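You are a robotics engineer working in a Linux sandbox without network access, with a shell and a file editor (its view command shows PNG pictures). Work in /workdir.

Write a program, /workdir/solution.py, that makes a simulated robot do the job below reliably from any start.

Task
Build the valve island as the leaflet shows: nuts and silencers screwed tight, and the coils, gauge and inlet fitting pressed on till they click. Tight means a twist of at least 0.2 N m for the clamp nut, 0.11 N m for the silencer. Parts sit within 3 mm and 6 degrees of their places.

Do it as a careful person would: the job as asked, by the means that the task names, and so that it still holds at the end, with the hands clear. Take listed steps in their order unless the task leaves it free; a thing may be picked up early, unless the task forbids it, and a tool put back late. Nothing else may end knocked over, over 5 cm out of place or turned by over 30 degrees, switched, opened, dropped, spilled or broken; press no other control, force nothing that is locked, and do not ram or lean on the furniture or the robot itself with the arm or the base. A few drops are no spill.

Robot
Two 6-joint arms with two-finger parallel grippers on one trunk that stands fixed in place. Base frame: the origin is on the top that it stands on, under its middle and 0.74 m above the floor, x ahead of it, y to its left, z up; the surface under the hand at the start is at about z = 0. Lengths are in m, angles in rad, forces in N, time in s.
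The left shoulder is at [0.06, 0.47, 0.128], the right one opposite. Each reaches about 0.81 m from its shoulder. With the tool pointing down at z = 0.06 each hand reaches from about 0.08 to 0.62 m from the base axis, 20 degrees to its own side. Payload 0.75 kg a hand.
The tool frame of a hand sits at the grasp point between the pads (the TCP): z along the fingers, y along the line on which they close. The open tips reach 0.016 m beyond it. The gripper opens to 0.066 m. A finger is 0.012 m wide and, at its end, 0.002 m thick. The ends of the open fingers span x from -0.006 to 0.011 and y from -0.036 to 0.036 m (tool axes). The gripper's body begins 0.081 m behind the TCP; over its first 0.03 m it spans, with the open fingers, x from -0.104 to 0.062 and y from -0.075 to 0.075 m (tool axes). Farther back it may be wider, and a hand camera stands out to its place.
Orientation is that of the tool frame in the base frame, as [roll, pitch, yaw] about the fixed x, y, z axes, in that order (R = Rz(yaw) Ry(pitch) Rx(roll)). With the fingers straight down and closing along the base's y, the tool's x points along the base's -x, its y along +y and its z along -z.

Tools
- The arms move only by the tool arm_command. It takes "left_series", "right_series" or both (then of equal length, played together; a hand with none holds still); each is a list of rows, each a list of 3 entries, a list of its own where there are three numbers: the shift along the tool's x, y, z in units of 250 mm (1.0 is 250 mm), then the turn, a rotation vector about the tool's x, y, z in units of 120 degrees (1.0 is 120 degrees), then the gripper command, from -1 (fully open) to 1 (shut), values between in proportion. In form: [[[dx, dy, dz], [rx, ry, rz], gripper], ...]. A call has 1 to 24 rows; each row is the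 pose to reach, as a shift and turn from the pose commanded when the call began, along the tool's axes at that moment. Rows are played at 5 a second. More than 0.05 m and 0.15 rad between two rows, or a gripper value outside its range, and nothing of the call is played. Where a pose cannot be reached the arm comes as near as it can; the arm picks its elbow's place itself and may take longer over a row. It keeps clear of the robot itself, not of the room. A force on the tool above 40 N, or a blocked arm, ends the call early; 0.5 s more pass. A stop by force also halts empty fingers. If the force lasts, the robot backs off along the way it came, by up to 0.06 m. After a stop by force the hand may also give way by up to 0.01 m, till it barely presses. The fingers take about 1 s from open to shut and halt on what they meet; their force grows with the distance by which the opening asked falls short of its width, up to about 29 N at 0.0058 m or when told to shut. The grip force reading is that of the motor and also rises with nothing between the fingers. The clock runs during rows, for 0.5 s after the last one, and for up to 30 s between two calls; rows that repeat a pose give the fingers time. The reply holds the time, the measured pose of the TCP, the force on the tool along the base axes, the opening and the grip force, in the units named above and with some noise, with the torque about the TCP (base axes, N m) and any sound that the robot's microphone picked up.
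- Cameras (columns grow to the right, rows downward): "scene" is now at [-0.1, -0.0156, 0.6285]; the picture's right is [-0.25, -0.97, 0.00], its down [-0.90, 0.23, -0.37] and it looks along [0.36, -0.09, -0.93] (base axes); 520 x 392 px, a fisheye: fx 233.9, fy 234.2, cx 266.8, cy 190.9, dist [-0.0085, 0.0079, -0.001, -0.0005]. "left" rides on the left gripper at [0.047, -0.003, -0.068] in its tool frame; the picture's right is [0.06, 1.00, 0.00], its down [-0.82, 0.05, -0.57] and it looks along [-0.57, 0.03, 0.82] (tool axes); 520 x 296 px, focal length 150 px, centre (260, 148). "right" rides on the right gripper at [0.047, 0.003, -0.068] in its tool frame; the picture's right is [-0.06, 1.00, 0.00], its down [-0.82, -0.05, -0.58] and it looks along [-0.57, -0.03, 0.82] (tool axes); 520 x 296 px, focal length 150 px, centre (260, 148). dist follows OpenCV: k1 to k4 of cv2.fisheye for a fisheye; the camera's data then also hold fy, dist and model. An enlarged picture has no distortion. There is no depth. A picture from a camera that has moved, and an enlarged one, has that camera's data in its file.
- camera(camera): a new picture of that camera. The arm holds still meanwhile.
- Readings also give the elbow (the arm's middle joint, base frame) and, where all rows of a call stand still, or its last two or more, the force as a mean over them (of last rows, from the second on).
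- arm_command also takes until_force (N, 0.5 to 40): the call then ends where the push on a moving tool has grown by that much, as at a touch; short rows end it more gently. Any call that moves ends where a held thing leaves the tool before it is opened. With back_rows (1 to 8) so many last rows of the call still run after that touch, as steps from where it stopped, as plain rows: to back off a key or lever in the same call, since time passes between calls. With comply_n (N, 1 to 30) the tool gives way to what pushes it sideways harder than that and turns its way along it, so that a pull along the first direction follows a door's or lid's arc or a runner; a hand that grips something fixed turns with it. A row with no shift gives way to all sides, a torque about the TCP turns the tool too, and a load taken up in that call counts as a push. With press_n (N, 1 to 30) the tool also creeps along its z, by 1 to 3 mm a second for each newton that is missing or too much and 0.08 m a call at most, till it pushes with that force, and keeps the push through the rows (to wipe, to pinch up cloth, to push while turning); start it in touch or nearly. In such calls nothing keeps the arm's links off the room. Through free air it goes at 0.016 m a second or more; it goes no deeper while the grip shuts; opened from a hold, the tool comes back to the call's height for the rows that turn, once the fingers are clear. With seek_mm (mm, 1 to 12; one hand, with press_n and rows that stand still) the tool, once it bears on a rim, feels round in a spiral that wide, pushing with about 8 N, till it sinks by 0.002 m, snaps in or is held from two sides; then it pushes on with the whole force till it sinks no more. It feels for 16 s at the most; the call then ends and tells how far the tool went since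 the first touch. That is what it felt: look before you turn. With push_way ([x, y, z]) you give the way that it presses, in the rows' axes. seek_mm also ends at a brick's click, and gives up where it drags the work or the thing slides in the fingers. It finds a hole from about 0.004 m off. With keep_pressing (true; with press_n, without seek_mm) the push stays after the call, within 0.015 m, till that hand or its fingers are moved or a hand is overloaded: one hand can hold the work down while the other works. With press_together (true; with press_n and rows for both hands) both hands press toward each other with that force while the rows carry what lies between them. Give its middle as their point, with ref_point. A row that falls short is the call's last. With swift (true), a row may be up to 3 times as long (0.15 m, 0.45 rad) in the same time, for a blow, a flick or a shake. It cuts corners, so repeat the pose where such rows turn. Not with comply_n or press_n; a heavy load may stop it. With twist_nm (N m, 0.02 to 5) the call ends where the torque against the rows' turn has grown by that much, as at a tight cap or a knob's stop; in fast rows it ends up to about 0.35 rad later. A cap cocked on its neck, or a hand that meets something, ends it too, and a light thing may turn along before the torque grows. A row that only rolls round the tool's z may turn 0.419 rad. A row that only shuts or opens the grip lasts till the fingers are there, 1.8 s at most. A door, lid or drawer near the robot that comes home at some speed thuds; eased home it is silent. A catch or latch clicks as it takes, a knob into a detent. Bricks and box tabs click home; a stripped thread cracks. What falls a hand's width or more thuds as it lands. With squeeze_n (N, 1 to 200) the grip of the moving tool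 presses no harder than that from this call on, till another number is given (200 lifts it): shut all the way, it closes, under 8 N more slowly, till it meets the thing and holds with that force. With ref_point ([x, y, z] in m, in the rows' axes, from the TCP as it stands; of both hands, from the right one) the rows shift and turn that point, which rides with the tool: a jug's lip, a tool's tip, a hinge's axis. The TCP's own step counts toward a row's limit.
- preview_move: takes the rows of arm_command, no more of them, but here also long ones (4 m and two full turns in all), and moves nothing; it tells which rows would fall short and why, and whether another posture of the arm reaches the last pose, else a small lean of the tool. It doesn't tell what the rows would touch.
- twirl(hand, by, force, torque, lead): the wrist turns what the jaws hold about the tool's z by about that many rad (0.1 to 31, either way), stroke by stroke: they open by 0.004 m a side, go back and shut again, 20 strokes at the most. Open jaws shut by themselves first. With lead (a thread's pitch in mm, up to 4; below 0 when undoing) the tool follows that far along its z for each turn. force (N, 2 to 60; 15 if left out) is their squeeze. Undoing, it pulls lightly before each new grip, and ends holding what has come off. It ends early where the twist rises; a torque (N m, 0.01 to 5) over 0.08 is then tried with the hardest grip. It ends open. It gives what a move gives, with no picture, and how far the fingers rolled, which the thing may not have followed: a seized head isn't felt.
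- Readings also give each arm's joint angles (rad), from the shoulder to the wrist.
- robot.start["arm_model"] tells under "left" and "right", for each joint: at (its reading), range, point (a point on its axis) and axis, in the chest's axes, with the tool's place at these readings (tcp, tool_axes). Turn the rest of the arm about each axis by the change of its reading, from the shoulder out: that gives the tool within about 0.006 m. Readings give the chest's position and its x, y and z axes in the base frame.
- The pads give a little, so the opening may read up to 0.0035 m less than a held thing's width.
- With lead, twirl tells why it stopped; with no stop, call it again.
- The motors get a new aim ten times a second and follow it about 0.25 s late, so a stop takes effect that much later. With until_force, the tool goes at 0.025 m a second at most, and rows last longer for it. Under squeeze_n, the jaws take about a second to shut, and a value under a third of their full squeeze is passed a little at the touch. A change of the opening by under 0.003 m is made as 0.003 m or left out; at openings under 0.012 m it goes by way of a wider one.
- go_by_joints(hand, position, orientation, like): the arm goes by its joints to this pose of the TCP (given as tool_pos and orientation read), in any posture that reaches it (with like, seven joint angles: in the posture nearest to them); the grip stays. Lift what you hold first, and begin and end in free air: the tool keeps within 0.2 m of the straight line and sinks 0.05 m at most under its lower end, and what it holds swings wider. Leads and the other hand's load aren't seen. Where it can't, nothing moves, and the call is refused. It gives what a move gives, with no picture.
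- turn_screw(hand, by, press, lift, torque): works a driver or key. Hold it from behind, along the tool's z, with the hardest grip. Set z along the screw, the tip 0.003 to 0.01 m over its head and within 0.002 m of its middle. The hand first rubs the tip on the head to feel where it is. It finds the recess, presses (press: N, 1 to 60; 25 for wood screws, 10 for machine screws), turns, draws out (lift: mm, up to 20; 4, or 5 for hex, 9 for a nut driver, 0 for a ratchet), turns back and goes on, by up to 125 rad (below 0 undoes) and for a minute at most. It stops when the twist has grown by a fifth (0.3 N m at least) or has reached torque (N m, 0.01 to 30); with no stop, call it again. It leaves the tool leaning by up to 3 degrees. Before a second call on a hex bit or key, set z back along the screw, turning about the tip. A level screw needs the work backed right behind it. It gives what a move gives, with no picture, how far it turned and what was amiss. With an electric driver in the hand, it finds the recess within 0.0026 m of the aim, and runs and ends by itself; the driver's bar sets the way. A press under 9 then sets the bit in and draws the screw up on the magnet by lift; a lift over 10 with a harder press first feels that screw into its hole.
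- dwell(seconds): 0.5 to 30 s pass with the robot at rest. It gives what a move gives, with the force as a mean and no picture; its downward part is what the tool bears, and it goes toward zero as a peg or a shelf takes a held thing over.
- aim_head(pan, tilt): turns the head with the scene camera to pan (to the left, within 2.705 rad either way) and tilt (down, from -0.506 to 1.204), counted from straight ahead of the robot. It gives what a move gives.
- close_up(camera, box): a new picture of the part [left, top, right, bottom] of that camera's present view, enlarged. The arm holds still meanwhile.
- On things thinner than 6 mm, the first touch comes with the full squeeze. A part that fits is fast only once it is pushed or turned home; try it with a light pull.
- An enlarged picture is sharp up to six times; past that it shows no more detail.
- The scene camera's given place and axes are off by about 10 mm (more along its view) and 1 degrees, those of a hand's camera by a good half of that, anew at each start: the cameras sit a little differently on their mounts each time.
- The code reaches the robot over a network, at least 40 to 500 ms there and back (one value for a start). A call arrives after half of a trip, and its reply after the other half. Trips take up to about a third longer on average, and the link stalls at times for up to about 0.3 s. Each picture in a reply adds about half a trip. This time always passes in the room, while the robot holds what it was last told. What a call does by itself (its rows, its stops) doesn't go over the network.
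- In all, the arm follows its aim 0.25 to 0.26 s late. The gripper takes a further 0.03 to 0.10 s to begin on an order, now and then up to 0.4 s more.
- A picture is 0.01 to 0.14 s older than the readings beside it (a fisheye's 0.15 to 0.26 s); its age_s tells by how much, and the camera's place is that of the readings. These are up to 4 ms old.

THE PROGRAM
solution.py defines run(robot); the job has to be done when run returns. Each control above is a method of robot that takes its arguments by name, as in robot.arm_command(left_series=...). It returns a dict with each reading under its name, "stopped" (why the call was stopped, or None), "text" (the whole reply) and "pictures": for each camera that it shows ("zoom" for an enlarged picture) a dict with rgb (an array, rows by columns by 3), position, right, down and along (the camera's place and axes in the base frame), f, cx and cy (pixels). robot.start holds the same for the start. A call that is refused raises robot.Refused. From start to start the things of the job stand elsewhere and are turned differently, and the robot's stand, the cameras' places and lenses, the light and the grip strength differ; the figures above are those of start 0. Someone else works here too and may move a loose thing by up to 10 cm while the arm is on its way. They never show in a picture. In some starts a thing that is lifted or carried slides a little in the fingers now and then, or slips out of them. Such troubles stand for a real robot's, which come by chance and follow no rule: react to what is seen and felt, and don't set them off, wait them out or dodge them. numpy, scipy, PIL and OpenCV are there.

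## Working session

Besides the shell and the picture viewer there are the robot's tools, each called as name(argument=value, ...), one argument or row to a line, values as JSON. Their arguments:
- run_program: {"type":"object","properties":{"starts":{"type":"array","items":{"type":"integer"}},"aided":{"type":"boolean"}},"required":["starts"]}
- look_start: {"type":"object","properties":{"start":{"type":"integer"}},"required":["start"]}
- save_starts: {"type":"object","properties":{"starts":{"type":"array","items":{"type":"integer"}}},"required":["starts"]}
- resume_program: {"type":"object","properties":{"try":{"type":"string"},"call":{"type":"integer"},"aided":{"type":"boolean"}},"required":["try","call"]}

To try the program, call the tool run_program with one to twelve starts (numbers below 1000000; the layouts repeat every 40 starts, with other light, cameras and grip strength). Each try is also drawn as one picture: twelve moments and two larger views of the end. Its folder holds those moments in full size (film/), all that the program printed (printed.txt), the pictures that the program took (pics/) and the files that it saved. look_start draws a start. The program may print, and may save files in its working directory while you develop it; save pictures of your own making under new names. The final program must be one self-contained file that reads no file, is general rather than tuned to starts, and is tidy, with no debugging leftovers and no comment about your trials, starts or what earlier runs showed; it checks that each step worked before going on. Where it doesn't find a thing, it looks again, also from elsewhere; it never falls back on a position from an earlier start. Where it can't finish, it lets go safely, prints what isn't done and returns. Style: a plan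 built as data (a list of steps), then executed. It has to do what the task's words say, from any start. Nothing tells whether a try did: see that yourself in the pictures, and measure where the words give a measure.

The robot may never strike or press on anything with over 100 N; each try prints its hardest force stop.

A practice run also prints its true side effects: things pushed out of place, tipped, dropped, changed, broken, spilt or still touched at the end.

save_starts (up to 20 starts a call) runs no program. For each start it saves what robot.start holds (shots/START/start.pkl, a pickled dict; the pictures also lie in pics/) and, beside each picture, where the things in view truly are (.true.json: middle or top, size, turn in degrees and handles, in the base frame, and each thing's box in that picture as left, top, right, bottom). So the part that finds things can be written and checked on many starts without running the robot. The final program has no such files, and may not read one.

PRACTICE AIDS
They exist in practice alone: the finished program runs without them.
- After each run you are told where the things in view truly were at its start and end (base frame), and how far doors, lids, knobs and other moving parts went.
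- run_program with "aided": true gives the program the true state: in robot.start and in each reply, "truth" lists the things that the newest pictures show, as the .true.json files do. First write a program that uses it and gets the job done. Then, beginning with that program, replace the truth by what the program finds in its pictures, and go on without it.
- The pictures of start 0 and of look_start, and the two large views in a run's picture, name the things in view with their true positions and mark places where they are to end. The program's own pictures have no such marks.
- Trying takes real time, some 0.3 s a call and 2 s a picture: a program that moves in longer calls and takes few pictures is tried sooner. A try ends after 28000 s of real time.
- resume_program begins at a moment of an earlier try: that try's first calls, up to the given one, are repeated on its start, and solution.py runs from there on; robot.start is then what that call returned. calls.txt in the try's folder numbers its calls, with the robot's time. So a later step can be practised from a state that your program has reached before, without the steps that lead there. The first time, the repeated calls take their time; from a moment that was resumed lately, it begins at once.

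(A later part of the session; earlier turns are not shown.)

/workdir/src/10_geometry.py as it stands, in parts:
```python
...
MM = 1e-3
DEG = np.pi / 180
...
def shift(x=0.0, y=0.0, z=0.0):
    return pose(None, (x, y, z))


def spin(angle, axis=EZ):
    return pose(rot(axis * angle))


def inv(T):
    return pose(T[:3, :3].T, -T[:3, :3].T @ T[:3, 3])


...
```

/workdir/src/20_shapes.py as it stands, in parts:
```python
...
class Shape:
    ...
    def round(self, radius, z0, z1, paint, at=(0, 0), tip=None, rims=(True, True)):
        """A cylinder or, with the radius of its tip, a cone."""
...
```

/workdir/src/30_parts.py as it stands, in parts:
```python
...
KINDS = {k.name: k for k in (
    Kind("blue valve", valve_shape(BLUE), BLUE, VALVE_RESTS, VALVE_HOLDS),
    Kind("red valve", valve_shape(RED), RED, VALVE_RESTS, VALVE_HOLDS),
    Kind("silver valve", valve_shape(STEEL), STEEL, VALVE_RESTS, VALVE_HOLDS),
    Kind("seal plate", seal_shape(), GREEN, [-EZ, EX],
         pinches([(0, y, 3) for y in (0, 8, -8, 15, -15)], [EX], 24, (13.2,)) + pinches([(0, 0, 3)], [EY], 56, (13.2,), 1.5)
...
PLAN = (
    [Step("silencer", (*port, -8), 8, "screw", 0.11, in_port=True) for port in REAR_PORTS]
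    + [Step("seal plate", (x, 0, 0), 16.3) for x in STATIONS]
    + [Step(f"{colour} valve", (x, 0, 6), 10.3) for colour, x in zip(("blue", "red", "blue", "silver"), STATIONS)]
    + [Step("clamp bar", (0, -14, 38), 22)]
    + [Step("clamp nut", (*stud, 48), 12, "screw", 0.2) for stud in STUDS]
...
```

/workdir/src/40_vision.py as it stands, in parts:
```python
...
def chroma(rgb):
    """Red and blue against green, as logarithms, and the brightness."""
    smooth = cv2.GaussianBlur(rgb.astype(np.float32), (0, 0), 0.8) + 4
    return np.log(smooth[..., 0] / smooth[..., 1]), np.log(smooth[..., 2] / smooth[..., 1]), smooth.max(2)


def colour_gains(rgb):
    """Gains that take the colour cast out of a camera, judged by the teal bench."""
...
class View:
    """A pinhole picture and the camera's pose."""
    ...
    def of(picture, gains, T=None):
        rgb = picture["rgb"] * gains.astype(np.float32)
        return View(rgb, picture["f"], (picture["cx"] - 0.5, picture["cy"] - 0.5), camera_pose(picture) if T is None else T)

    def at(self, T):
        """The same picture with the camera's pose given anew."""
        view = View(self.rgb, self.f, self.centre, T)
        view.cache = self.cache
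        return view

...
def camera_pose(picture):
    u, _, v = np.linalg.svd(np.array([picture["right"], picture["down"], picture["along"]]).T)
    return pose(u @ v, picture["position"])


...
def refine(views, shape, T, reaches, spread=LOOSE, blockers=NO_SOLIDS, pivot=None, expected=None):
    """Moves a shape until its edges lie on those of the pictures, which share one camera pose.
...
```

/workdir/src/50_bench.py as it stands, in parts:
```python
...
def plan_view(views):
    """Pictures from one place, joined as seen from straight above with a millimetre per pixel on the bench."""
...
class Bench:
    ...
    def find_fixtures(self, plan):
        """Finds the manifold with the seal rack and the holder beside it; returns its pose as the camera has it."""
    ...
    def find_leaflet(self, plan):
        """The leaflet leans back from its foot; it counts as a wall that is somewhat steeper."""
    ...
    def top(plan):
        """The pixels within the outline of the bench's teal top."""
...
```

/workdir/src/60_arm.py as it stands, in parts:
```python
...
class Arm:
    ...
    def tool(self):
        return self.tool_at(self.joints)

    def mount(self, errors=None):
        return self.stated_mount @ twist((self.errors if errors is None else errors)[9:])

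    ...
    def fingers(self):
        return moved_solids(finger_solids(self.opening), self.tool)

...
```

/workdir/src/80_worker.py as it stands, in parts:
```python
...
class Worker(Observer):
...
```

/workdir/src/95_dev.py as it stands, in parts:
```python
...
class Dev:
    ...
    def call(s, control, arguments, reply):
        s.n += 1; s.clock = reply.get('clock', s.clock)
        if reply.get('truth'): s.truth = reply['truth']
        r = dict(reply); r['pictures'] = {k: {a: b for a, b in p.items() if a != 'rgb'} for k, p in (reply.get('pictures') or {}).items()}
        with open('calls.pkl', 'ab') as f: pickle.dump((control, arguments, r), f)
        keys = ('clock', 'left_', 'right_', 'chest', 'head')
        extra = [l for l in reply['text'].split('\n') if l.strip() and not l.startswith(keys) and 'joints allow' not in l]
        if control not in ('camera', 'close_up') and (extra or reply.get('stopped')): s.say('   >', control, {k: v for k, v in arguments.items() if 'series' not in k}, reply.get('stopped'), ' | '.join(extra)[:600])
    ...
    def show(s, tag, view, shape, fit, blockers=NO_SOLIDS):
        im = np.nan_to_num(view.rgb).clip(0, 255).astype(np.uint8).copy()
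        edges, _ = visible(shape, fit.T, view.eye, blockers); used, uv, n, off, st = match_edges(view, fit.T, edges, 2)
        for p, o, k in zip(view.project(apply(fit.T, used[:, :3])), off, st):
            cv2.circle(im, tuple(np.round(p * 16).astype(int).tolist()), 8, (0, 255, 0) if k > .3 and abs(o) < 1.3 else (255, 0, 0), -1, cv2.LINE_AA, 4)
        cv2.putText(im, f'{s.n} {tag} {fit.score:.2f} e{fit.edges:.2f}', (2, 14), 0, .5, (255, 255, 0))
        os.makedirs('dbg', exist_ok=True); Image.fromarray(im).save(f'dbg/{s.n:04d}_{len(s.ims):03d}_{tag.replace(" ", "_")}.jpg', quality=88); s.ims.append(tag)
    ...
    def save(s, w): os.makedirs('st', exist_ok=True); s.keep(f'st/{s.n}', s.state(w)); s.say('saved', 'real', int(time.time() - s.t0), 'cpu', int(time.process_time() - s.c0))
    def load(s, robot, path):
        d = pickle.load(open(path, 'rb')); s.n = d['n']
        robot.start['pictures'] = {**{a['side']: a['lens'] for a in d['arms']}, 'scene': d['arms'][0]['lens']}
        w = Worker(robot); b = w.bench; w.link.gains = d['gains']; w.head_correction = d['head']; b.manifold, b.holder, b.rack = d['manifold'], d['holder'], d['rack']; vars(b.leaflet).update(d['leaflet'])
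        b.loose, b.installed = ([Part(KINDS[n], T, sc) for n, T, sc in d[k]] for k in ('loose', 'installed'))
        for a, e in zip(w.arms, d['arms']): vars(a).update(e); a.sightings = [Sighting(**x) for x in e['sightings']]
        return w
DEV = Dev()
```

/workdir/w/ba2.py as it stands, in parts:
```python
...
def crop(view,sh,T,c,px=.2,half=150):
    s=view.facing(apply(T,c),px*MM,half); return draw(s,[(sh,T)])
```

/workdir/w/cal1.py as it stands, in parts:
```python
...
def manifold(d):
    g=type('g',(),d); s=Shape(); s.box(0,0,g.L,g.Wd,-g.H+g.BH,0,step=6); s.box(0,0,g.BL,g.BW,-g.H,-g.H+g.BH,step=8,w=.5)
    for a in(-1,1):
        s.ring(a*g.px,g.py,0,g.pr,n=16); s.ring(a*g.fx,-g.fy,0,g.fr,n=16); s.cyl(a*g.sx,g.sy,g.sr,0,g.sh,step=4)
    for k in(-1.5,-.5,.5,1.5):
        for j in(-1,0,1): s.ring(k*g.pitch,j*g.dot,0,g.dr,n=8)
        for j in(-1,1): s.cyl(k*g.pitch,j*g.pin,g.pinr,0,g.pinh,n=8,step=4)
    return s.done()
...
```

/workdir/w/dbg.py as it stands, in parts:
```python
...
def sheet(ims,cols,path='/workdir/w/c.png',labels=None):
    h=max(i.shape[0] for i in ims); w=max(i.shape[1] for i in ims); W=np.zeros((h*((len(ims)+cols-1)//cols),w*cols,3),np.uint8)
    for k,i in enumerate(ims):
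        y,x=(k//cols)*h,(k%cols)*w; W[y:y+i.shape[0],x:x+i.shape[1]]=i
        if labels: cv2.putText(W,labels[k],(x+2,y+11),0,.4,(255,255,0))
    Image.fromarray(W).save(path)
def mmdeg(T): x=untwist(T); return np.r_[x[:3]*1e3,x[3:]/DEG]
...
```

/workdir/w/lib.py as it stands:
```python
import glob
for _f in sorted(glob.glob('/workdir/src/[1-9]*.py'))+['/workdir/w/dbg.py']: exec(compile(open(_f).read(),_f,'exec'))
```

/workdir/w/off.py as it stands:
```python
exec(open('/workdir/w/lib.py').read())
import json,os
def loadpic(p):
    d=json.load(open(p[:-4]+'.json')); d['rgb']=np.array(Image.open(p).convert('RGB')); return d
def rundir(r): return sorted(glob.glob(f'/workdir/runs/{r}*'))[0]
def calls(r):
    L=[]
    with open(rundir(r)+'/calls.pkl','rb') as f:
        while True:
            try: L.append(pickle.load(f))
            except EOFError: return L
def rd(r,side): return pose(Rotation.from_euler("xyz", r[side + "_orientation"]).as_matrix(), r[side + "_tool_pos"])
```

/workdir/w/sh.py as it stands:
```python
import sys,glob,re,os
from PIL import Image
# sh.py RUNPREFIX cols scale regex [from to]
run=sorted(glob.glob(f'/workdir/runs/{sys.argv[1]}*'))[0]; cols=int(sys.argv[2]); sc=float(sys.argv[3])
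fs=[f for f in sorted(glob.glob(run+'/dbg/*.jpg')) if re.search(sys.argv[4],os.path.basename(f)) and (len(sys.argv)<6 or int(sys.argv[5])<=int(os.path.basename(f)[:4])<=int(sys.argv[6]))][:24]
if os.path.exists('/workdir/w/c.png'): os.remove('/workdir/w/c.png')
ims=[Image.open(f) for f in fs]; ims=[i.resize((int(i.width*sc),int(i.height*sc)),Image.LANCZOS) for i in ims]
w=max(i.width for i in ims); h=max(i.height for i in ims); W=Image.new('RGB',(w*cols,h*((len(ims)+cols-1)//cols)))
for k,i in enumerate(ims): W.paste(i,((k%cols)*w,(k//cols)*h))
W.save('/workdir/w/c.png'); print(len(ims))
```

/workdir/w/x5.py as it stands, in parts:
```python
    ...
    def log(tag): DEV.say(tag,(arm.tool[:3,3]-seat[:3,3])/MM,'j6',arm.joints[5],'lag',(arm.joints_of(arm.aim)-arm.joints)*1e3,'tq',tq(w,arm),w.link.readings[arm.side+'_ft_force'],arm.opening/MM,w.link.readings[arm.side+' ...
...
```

View /workdir/w/c.png

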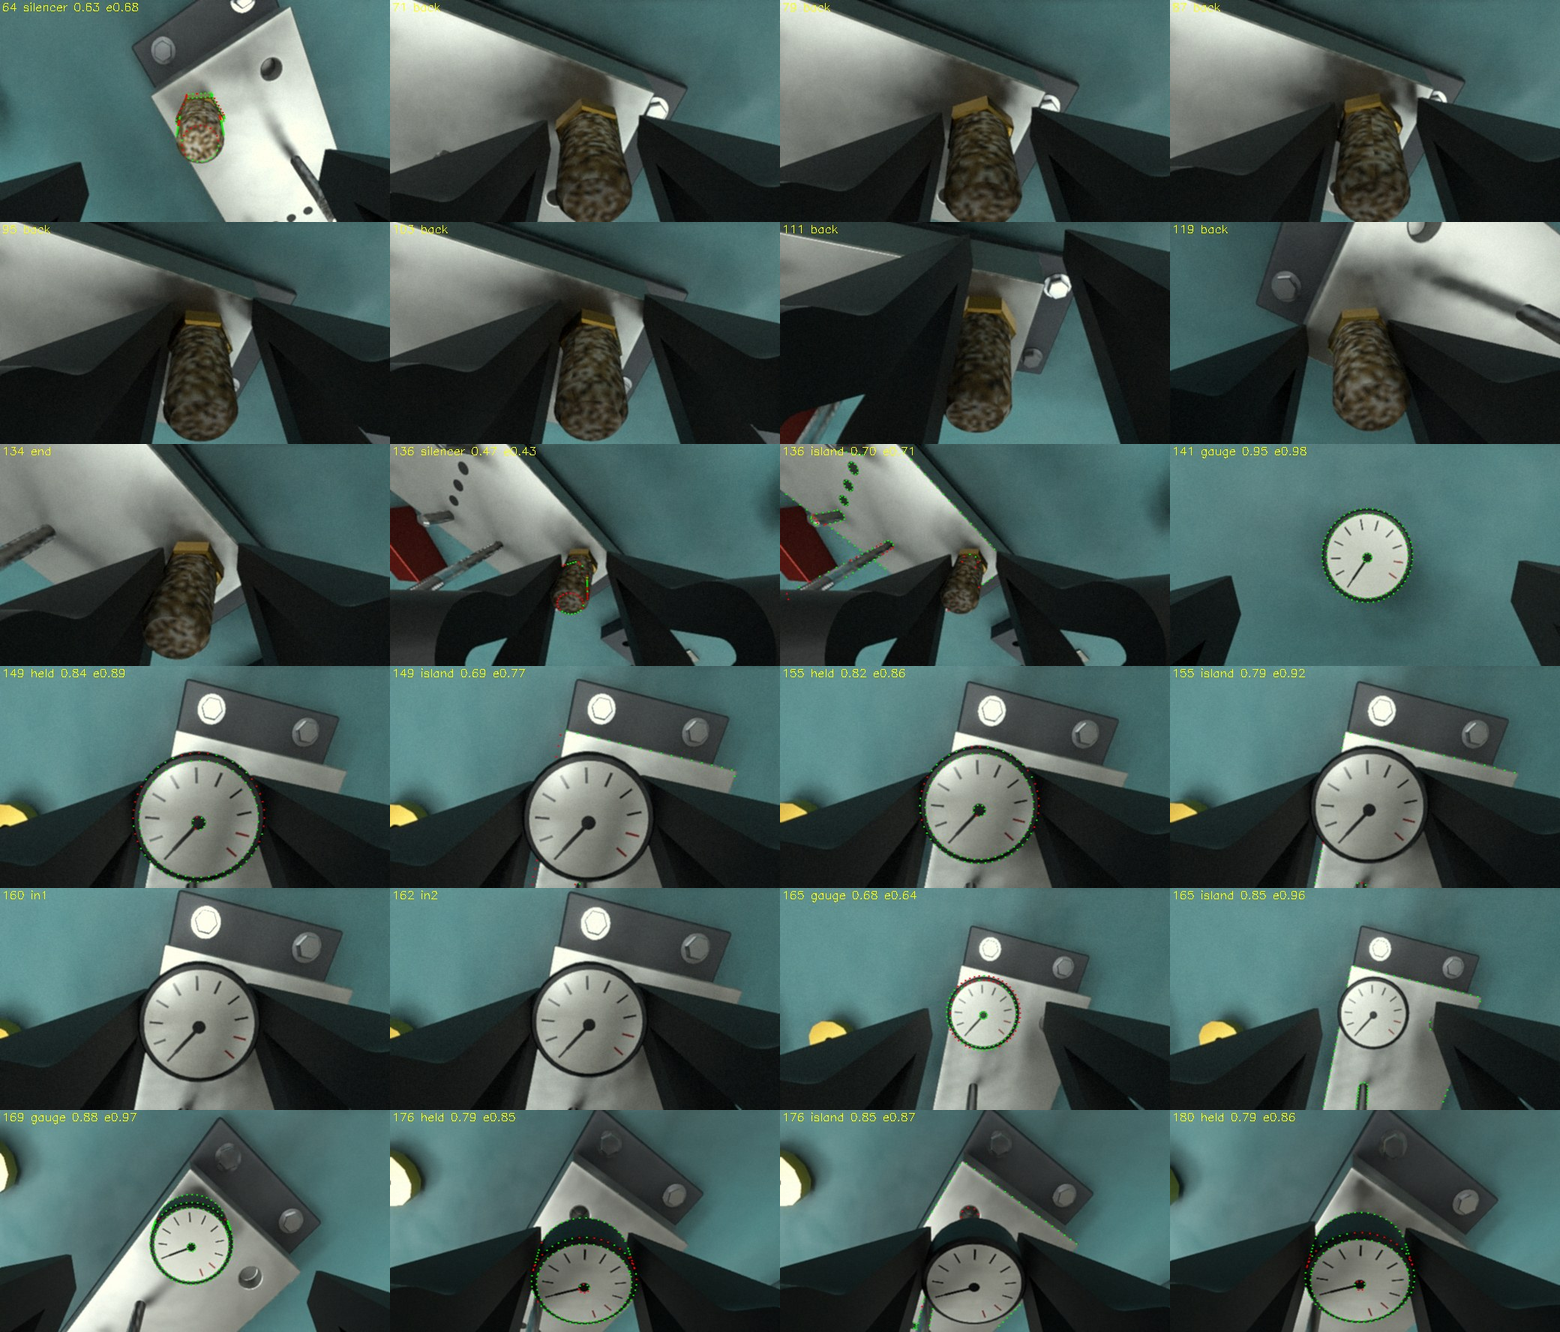

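```bash
cd /workdir; sed -i "s/and 'joints allow' not in l\]/and 'joints allow' not in l and 'stops so far' not in l]/" src/95_dev.py; cat w/dbg.py | head -30; cat > w/s1.py <<'E'
exec(open('/workdir/w/off.py').read())
DEV.echo=True
class R: start={'pictures':{}}
def mk(run,st):
    d=pickle.load(open(st,'rb')); r=R(); C=calls(run); r.start={}
    for c in C[:12]: r.start.update(c[2])
    r.start['pictures']={}
    return DEV.load(r,st)
def pics(run):
    C=[c for c in calls(run)]; fs=sorted(glob.glob(rundir(run)+'/pics/*.png')); out=[]; n=0; last={}
    P=[(i,c) for i,c in enumerate(C) if c[0] in('close_up','camera')]
    for i,c in P:
        p=list(c[2]['pictures'].values())[0]
        for f in fs:
            j=json.load(open(f[:-4]+'.json'))
            if np.allclose(j['position'],p['position'],atol=2e-4) and abs(j['f']-p['f'])<.2 and abs(j['cx']-p['cx'])<.2:
                q=dict(p); q['rgb']=np.array(Image.open(f).convert('RGB')); rd={}
                for cc in C[:i+1]: rd.update(cc[2])
                out.append((i+1,c[1]['camera'],q,rd)); break
    return out
def view_of(w,side,p,rd):
    arm=w.arms[side=='right']; w.link.readings.update(rd); arm.read=camera_pose(p)@inv(arm.stated_mount)
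    return arm,View.of(p,w.link.gains[side],arm.tool@arm.mount())
E
cat > w/s2.py <<'E'
exec(open('/workdir/w/s1.py').read())
os.chdir('/workdir/w'); os.system('rm -rf dbg')
for run in ('013','014'):
  w=mk(run,'/workdir/runs/013_start1/st/62.pkl'); k=KINDS['silencer']; seat=w.bench.manifold@PLAN[1].T; n0=38 if run=='013' else 62
  for n,side,p,rd in pics(run):
    if n+n0>136 or n+n0<58: continue
    arm,v=view_of(w,side,p,rd); fits=[]
    for z in (0,2,4,6,8):
      for a in range(0,60,10):
        for dx,dy in ((0,0),(-1.2,-1.2)):
          fits.append(refine([v],k.shape,shift(dx*MM,dy*MM,z*MM)@seat@spin(a*DEG),(1.8,1.2,.8,.5),[.003,.003,.01,.01,.01,1],arm.fingers()))
    f=max(fits,key=lambda f:f.edges); DEV.n=n+n0; DEV.show(run,v,k.shape,f,arm.fingers())
    print(run,n+n0,round(f.edges,2),(f.T-seat)[:3,3]/MM,DEV.mmdeg(inv(seat)@f.T)[3:], 'tool',(arm.tool-seat)[:3,3]/MM)
E
export OMP_NUM_THREADS=1 OPENBLAS_NUM_THREADS=1; python3 w/s2.py; python3 - <<'E'
import glob
from PIL import Image
fs=sorted(glob.glob('/workdir/w/dbg/*014.jpg'))
W=Image.new('RGB',(5*400,2*500))
for k,f in enumerate(fs[:10]):
    W.paste(Image.open(f).crop((160,46,360,296)).resize((400,500),Image.LANCZOS),((k%5)*400,(k//5)*500))
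W.save('/workdir/w/c.png')
E
```

```text
from PIL import Image
import pickle,glob,time,sys
np.set_printoptions(precision=2,suppress=True,linewidth=170)
def draw(view,items,scale=1,blockers=NO_SOLIDS):
    im=np.nan_to_num(cv2.resize(view.rgb,None,fx=scale,fy=scale,interpolation=cv2.INTER_CUBIC)).clip(0,255).astype(np.uint8).copy()
    for shape,T in items:
        edges,_=visible(shape,T,view.eye,blockers); used,uv,n,off,st=match_edges(view,T,edges,2)
        for p,o,s in zip(view.project(apply(T,used[:,:3])),off,st):
            cv2.circle(im,tuple(np.round(((p+.5)*scale-.5)*16).astype(int)),10,(0,255,0) if s>.3 and abs(o)<1.2 else (255,0,0),-1,cv2.LINE_AA,4)
    return im
def sheet(ims,cols,path='/workdir/w/c.png',labels=None):
    h=max(i.shape[0] for i in ims); w=max(i.shape[1] for i in ims); W=np.zeros((h*((len(ims)+cols-1)//cols),w*cols,3),np.uint8)
    for k,i in enumerate(ims):
        y,x=(k//cols)*h,(k%cols)*w; W[y:y+i.shape[0],x:x+i.shape[1]]=i
        if labels: cv2.putText(W,labels[k],(x+2,y+11),0,.4,(255,255,0))
    Image.fromarray(W).save(path)
def mmdeg(T): x=untwist(T); return np.r_[x[:3]*1e3,x[3:]/DEG]
DEV.echo=True
013 58 0.72 [-0.71  1.09  6.46] [ 0.33 -0.13  8.91] tool [ 1.05 -7.59 39.88]
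013 60 0.76 [-0.16 -1.68  7.65] [0.56 0.17 8.15] tool [-0.9  -7.44 37.  ]
013 62 0.71 [ 0.38 -1.3   7.59] [0.81 0.13 3.06] tool [-4.81 -8.59 77.95]
013 64 0.7 [-1.36 -1.31  6.44] [-0.14 -0.4   3.47] tool [ -0.78   0.76 101.06]
013 70 0.71 [-0.05 -1.57  5.02] [ 0.36  0.46 23.08] tool [ 1.54 -3.41 33.65]
013 72 0.74 [-0.01 -1.59  5.22] [0.22 0.29 5.17] tool [ 1.1  -3.13 24.62]
013 74 0.75 [ 0.18 -1.16  3.93] [ 0.41  0.44 21.24] tool [ 0.69 -0.31 28.69]
013 77 0.7 [-0.43 -1.42  1.74] [ 0.17  0.42 20.65] tool [ 2.66 -1.03 76.18]
014 64 0.68 [-1.05 -1.86  7.86] [ 0.42 -0.39  3.74] tool [ -0.53   0.97 101.46]
014 71 0.77 [-0.32 -2.04  6.32] [0.55 0.67 2.51] tool [-1.8  -3.64 37.66]
014 79 0.78 [-0.1  -1.96  5.81] [ 0.52  0.36 38.32] tool [-0.99 -4.57 32.28]
014 87 0.7 [-0.03 -1.8   4.83] [ 0.03  0.36 31.5 ] tool [-0.8  -4.83 26.33]
014 95 0.75 [-0.23 -2.25  3.51] [ 0.47  0.3  10.83] tool [ 3.83 -5.08 23.64]
014 103 0.8 [-0.32 -2.16  3.24] [0.54 0.27 3.57] tool [ 4.92 -4.65 23.71]
014 111 0.73 [ 0.47 -1.95  2.75] [-0.04  0.3  11.8 ] tool [22.91 -8.73 23.14]
014 119 0.7 [-1.4  -1.66  1.95] [ 0.06 -0.12 31.91] tool [ 5.14 -3.5  23.68]
014 134 0.79 [-0.02 -1.4   1.55] [ -0.27  -0.05 -13.93] tool [ 3.12 -5.18 25.79]
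014 136 0.71 [-0.33 -1.53  1.18] [ 0.02  0.25 45.11] tool [ 3.53 -5.19 29.83]
```

View /workdir/w/c.png

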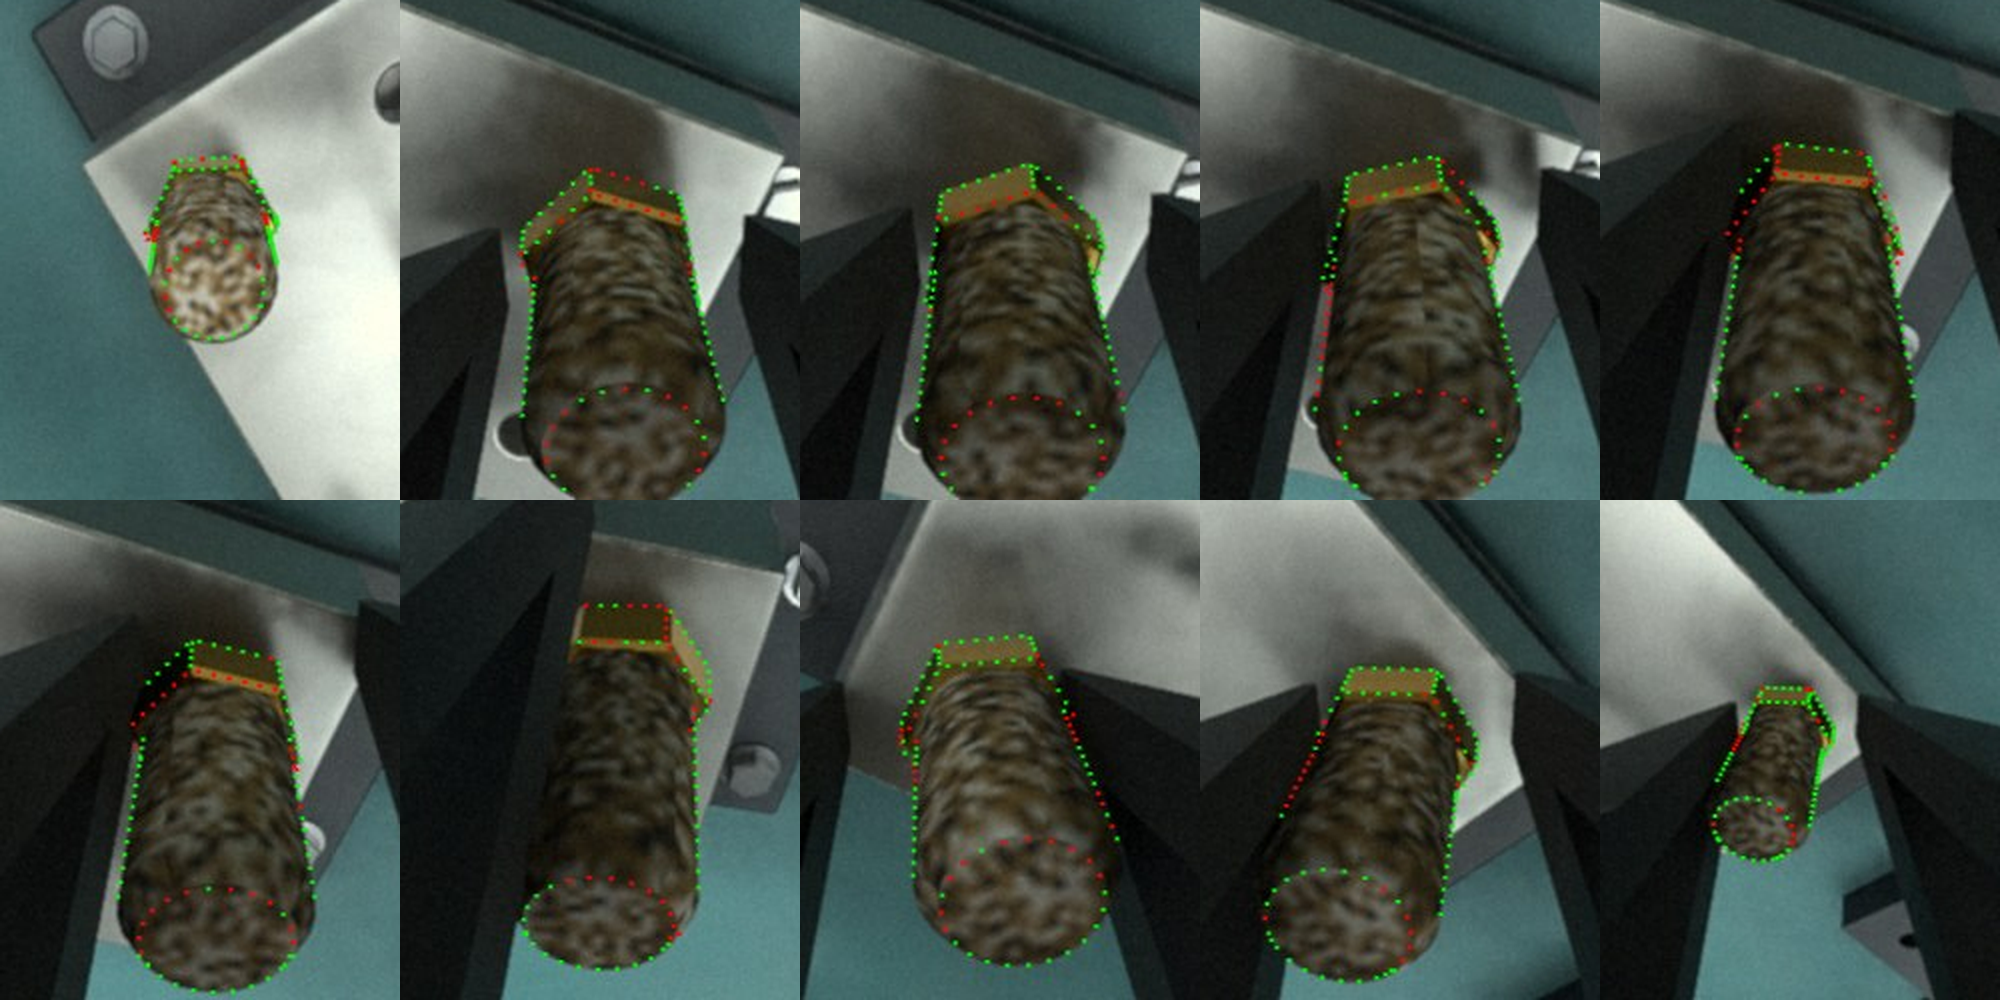

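```bash
cd /workdir; python3 w/sh.py 014 3 1 '' 186 200; python3 - <<'E'
exec(open('/workdir/w/off.py').read())
for c,a,r in calls('014'):
    if 'heard' in r['text']: print({k:v for k,v in r.items() if k not in('text','pictures') and not k.startswith(('left','right'))})
E
```

```text
7
{'stopped': None, 'clock': 349.6, 'chest position': [-0.0001, 0.0001, 0.1282], 'chest axes': [[1.0, 0.0, 0.0002], [0.0, 1.0, 0.0001], [-0.0002, -0.0001, 1.0]], 'head pan, tilt': [-0.002, 1.101], 'heard': 'snap', 'stops so far': '1, the hardest at 40 N'}
```

View /workdir/w/c.png

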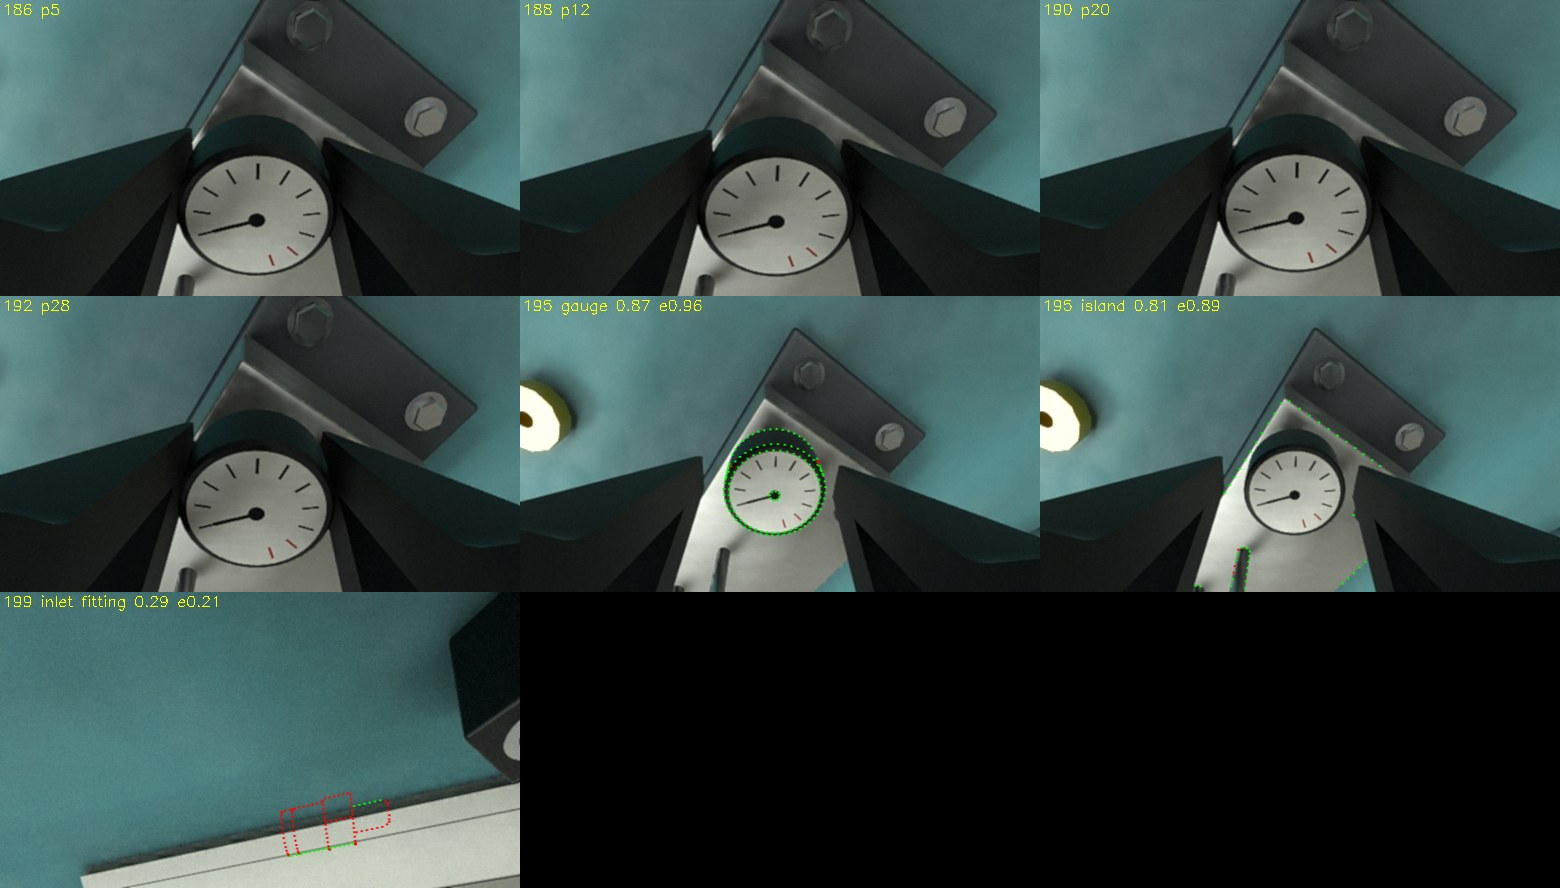

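```bash
cd /workdir/runs; ls; for d in 006*; do echo $d; stat -c '%y %n' $d/solution.py $d/pics/* | sort | sed -n '1p;2p;$p'; done; nproc; free -m
```

```text
003_start1
004_start1
005_start1
006_start15
006_start29
006_start34
006_start7
007_start15
008_start1
009_start1
010_start1
011_start1
012_start1
013_start1
014_start1
999
006_start15
1970-01-01 00:00:00.000000000 +0000 006_start15/pics/000_left.json
1970-01-01 00:00:00.000000000 +0000 006_start15/pics/000_left.png
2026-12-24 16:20:24.794373084 +0000 006_start15/solution.py
006_start29
1970-01-01 00:00:00.000000000 +0000 006_start29/pics/000_left.json
1970-01-01 00:00:00.000000000 +0000 006_start29/pics/000_left.png
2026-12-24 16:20:18.964793361 +0000 006_start29/solution.py
006_start34
1970-01-01 00:00:00.000000000 +0000 006_start34/pics/000_left.json
1970-01-01 00:00:00.000000000 +0000 006_start34/pics/000_left.png
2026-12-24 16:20:16.114679135 +0000 006_start34/solution.py
006_start7
1970-01-01 00:00:00.000000000 +0000 006_start7/pics/000_left.json
1970-01-01 00:00:00.000000000 +0000 006_start7/pics/000_left.png
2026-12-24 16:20:17.534311595 +0000 006_start7/solution.py
2
               total        used        free      shared  buff/cache   available
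Mem:            3984         287        3719          13         197        3697
Swap:              0           0           0
```

```bash
cd /workdir; cat w/p1.py; ls shots/0 shots/0/pics; ls w
```

```text
exec(open('/workdir/w/off.py').read())
class R: start=pickle.load(open('/workdir/shots/1/start.pkl','rb'))
print({k.name:len(g.T) for k,g in GRASPS.items()})
for s in map(int,sys.argv[1:]):
    L=pickle.load(open(f'/workdir/runs/006_start{s}/log.pkl','rb')); t=time.time()
    g=colour_gains(L[0]['pic']['rgb']); plan=plan_view([View.of(e['pic'],g) for e in L[1:]]); w=Worker(R); b=w.bench; b.find_fixtures(plan); b.find_leaflet(plan)
    want={k:sum(st.kind is k for st in PLAN) for k in KINDS.values()}
    b.loose=b.find_parts(plan,want); print(s,len(b.loose),time.time()-t,mmdeg(b.manifold))
    for p in b.loose: p.T[2,3]-=apply(p.T,p.kind.corners)[:,2].min()-(.014 if p.kind.name=='seal plate' else 0)
    for st in PLAN:
        ps=[p for p in b.loose if p.kind is st.kind]
        if not ps: print('missing',st.part); continue
        t=time.time(); p=ps[0]
        try:
            for k in range(4):
                h=plan_hop(w.arms,b,p,st); p.T=h.spot.T
                if h.spot.final: break
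        except Setback as e: print(e)
        b.loose.remove(p); b.installed.append(Part(p.kind,st.T)); print('    t %.1f'%(time.time()-t))
shots/0:
pics
start.pkl

shots/0/pics:
000_left.json
000_left.png
000_left.true.json
000_right.json
000_right.png
000_right.true.json
000_scene.json
000_scene.png
000_scene.true.json
a.png
b.png
ba.py
ba2.py
base.py
c.png
cal1.py
cal2.py
cal3.py
cal4.py
cal5.py
cal6.py
cu.pkl
dbg
dbg.py
j1.py
kin0.py
lay.py
lib.py
lm.py
log.txt
mont.py
off.py
p1.py
p2.py
r0.png
s1.py
s2.py
sh.py
t1.py
t2.py
t3.py
t4.py
t5.py
t6.py
t7.py
t8.py
t9.py
top.py
v1.py
v2.py
v3.py
v4.py
v5.py
v6.py
v7.py
vis0.py
x1.py
x2.py
x3.py
x4.py
x5.py
xc.py
```

```bash
cd /workdir
cat > w/sv.py <<'E'
exec(open('/workdir/w/off.py').read())
class R: start=pickle.load(open('/workdir/shots/1/start.pkl','rb'))
def head_sets(run):
    d=rundir(run)
    if os.path.exists(d+'/log.pkl') and run.startswith('006'):
        L=pickle.load(open(d+'/log.pkl','rb')); g=colour_gains(L[0]['pic']['rgb']); return [[View.of(e['pic'],g) for e in L[1:]]]
    fs=sorted(glob.glob(d+'/pics/*.png')); g=colour_gains(loadpic(d+'/pics/000_scene.png')['rgb']); out=[]
    for i,f in enumerate(fs):
        if f.endswith('_scene.png') and len(fs)>i+8 and all(x.endswith('zoom.png') for x in fs[i+1:i+9]): out.append([View.of(loadpic(x),g) for x in fs[i+1:i+9]])
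    return out
def setup(views):
    w=Worker(R); b=w.bench; seen=b.find_fixtures(plan_view(views)); b.find_leaflet(plan_view(views)); w.head_correction=b.manifold@inv(seen)
    return w,plan_view([v.at(w.head_correction@v.T) for v in views])
E
cat > w/sv1.py <<'E'
exec(open('/workdir/w/sv.py').read())
ims=[]
for run in sys.argv[1:]:
    w,plan=setup(head_sets(run)[0]); red,blue,light=chroma(plan.rgb)
    teal=(red<-.2)&(np.abs(blue)<.16)&(light>30)
    im=np.nan_to_num(plan.rgb).clip(0,255).astype(np.uint8); m=np.repeat((~teal&w.bench.top(plan))[...,None],3,2).astype(np.uint8)*255
    ims+=[cv2.resize(im,None,fx=.62,fy=.62,interpolation=cv2.INTER_AREA),cv2.resize(m,None,fx=.62,fy=.62,interpolation=cv2.INTER_AREA)]
sheet(ims,2)
E
export OMP_NUM_THREADS=1 OPENBLAS_NUM_THREADS=1; time python3 w/sv1.py 006_start15 006_start29 012
```

```text
real	0m12.427s
user	0m12.736s
sys	0m1.216s
```

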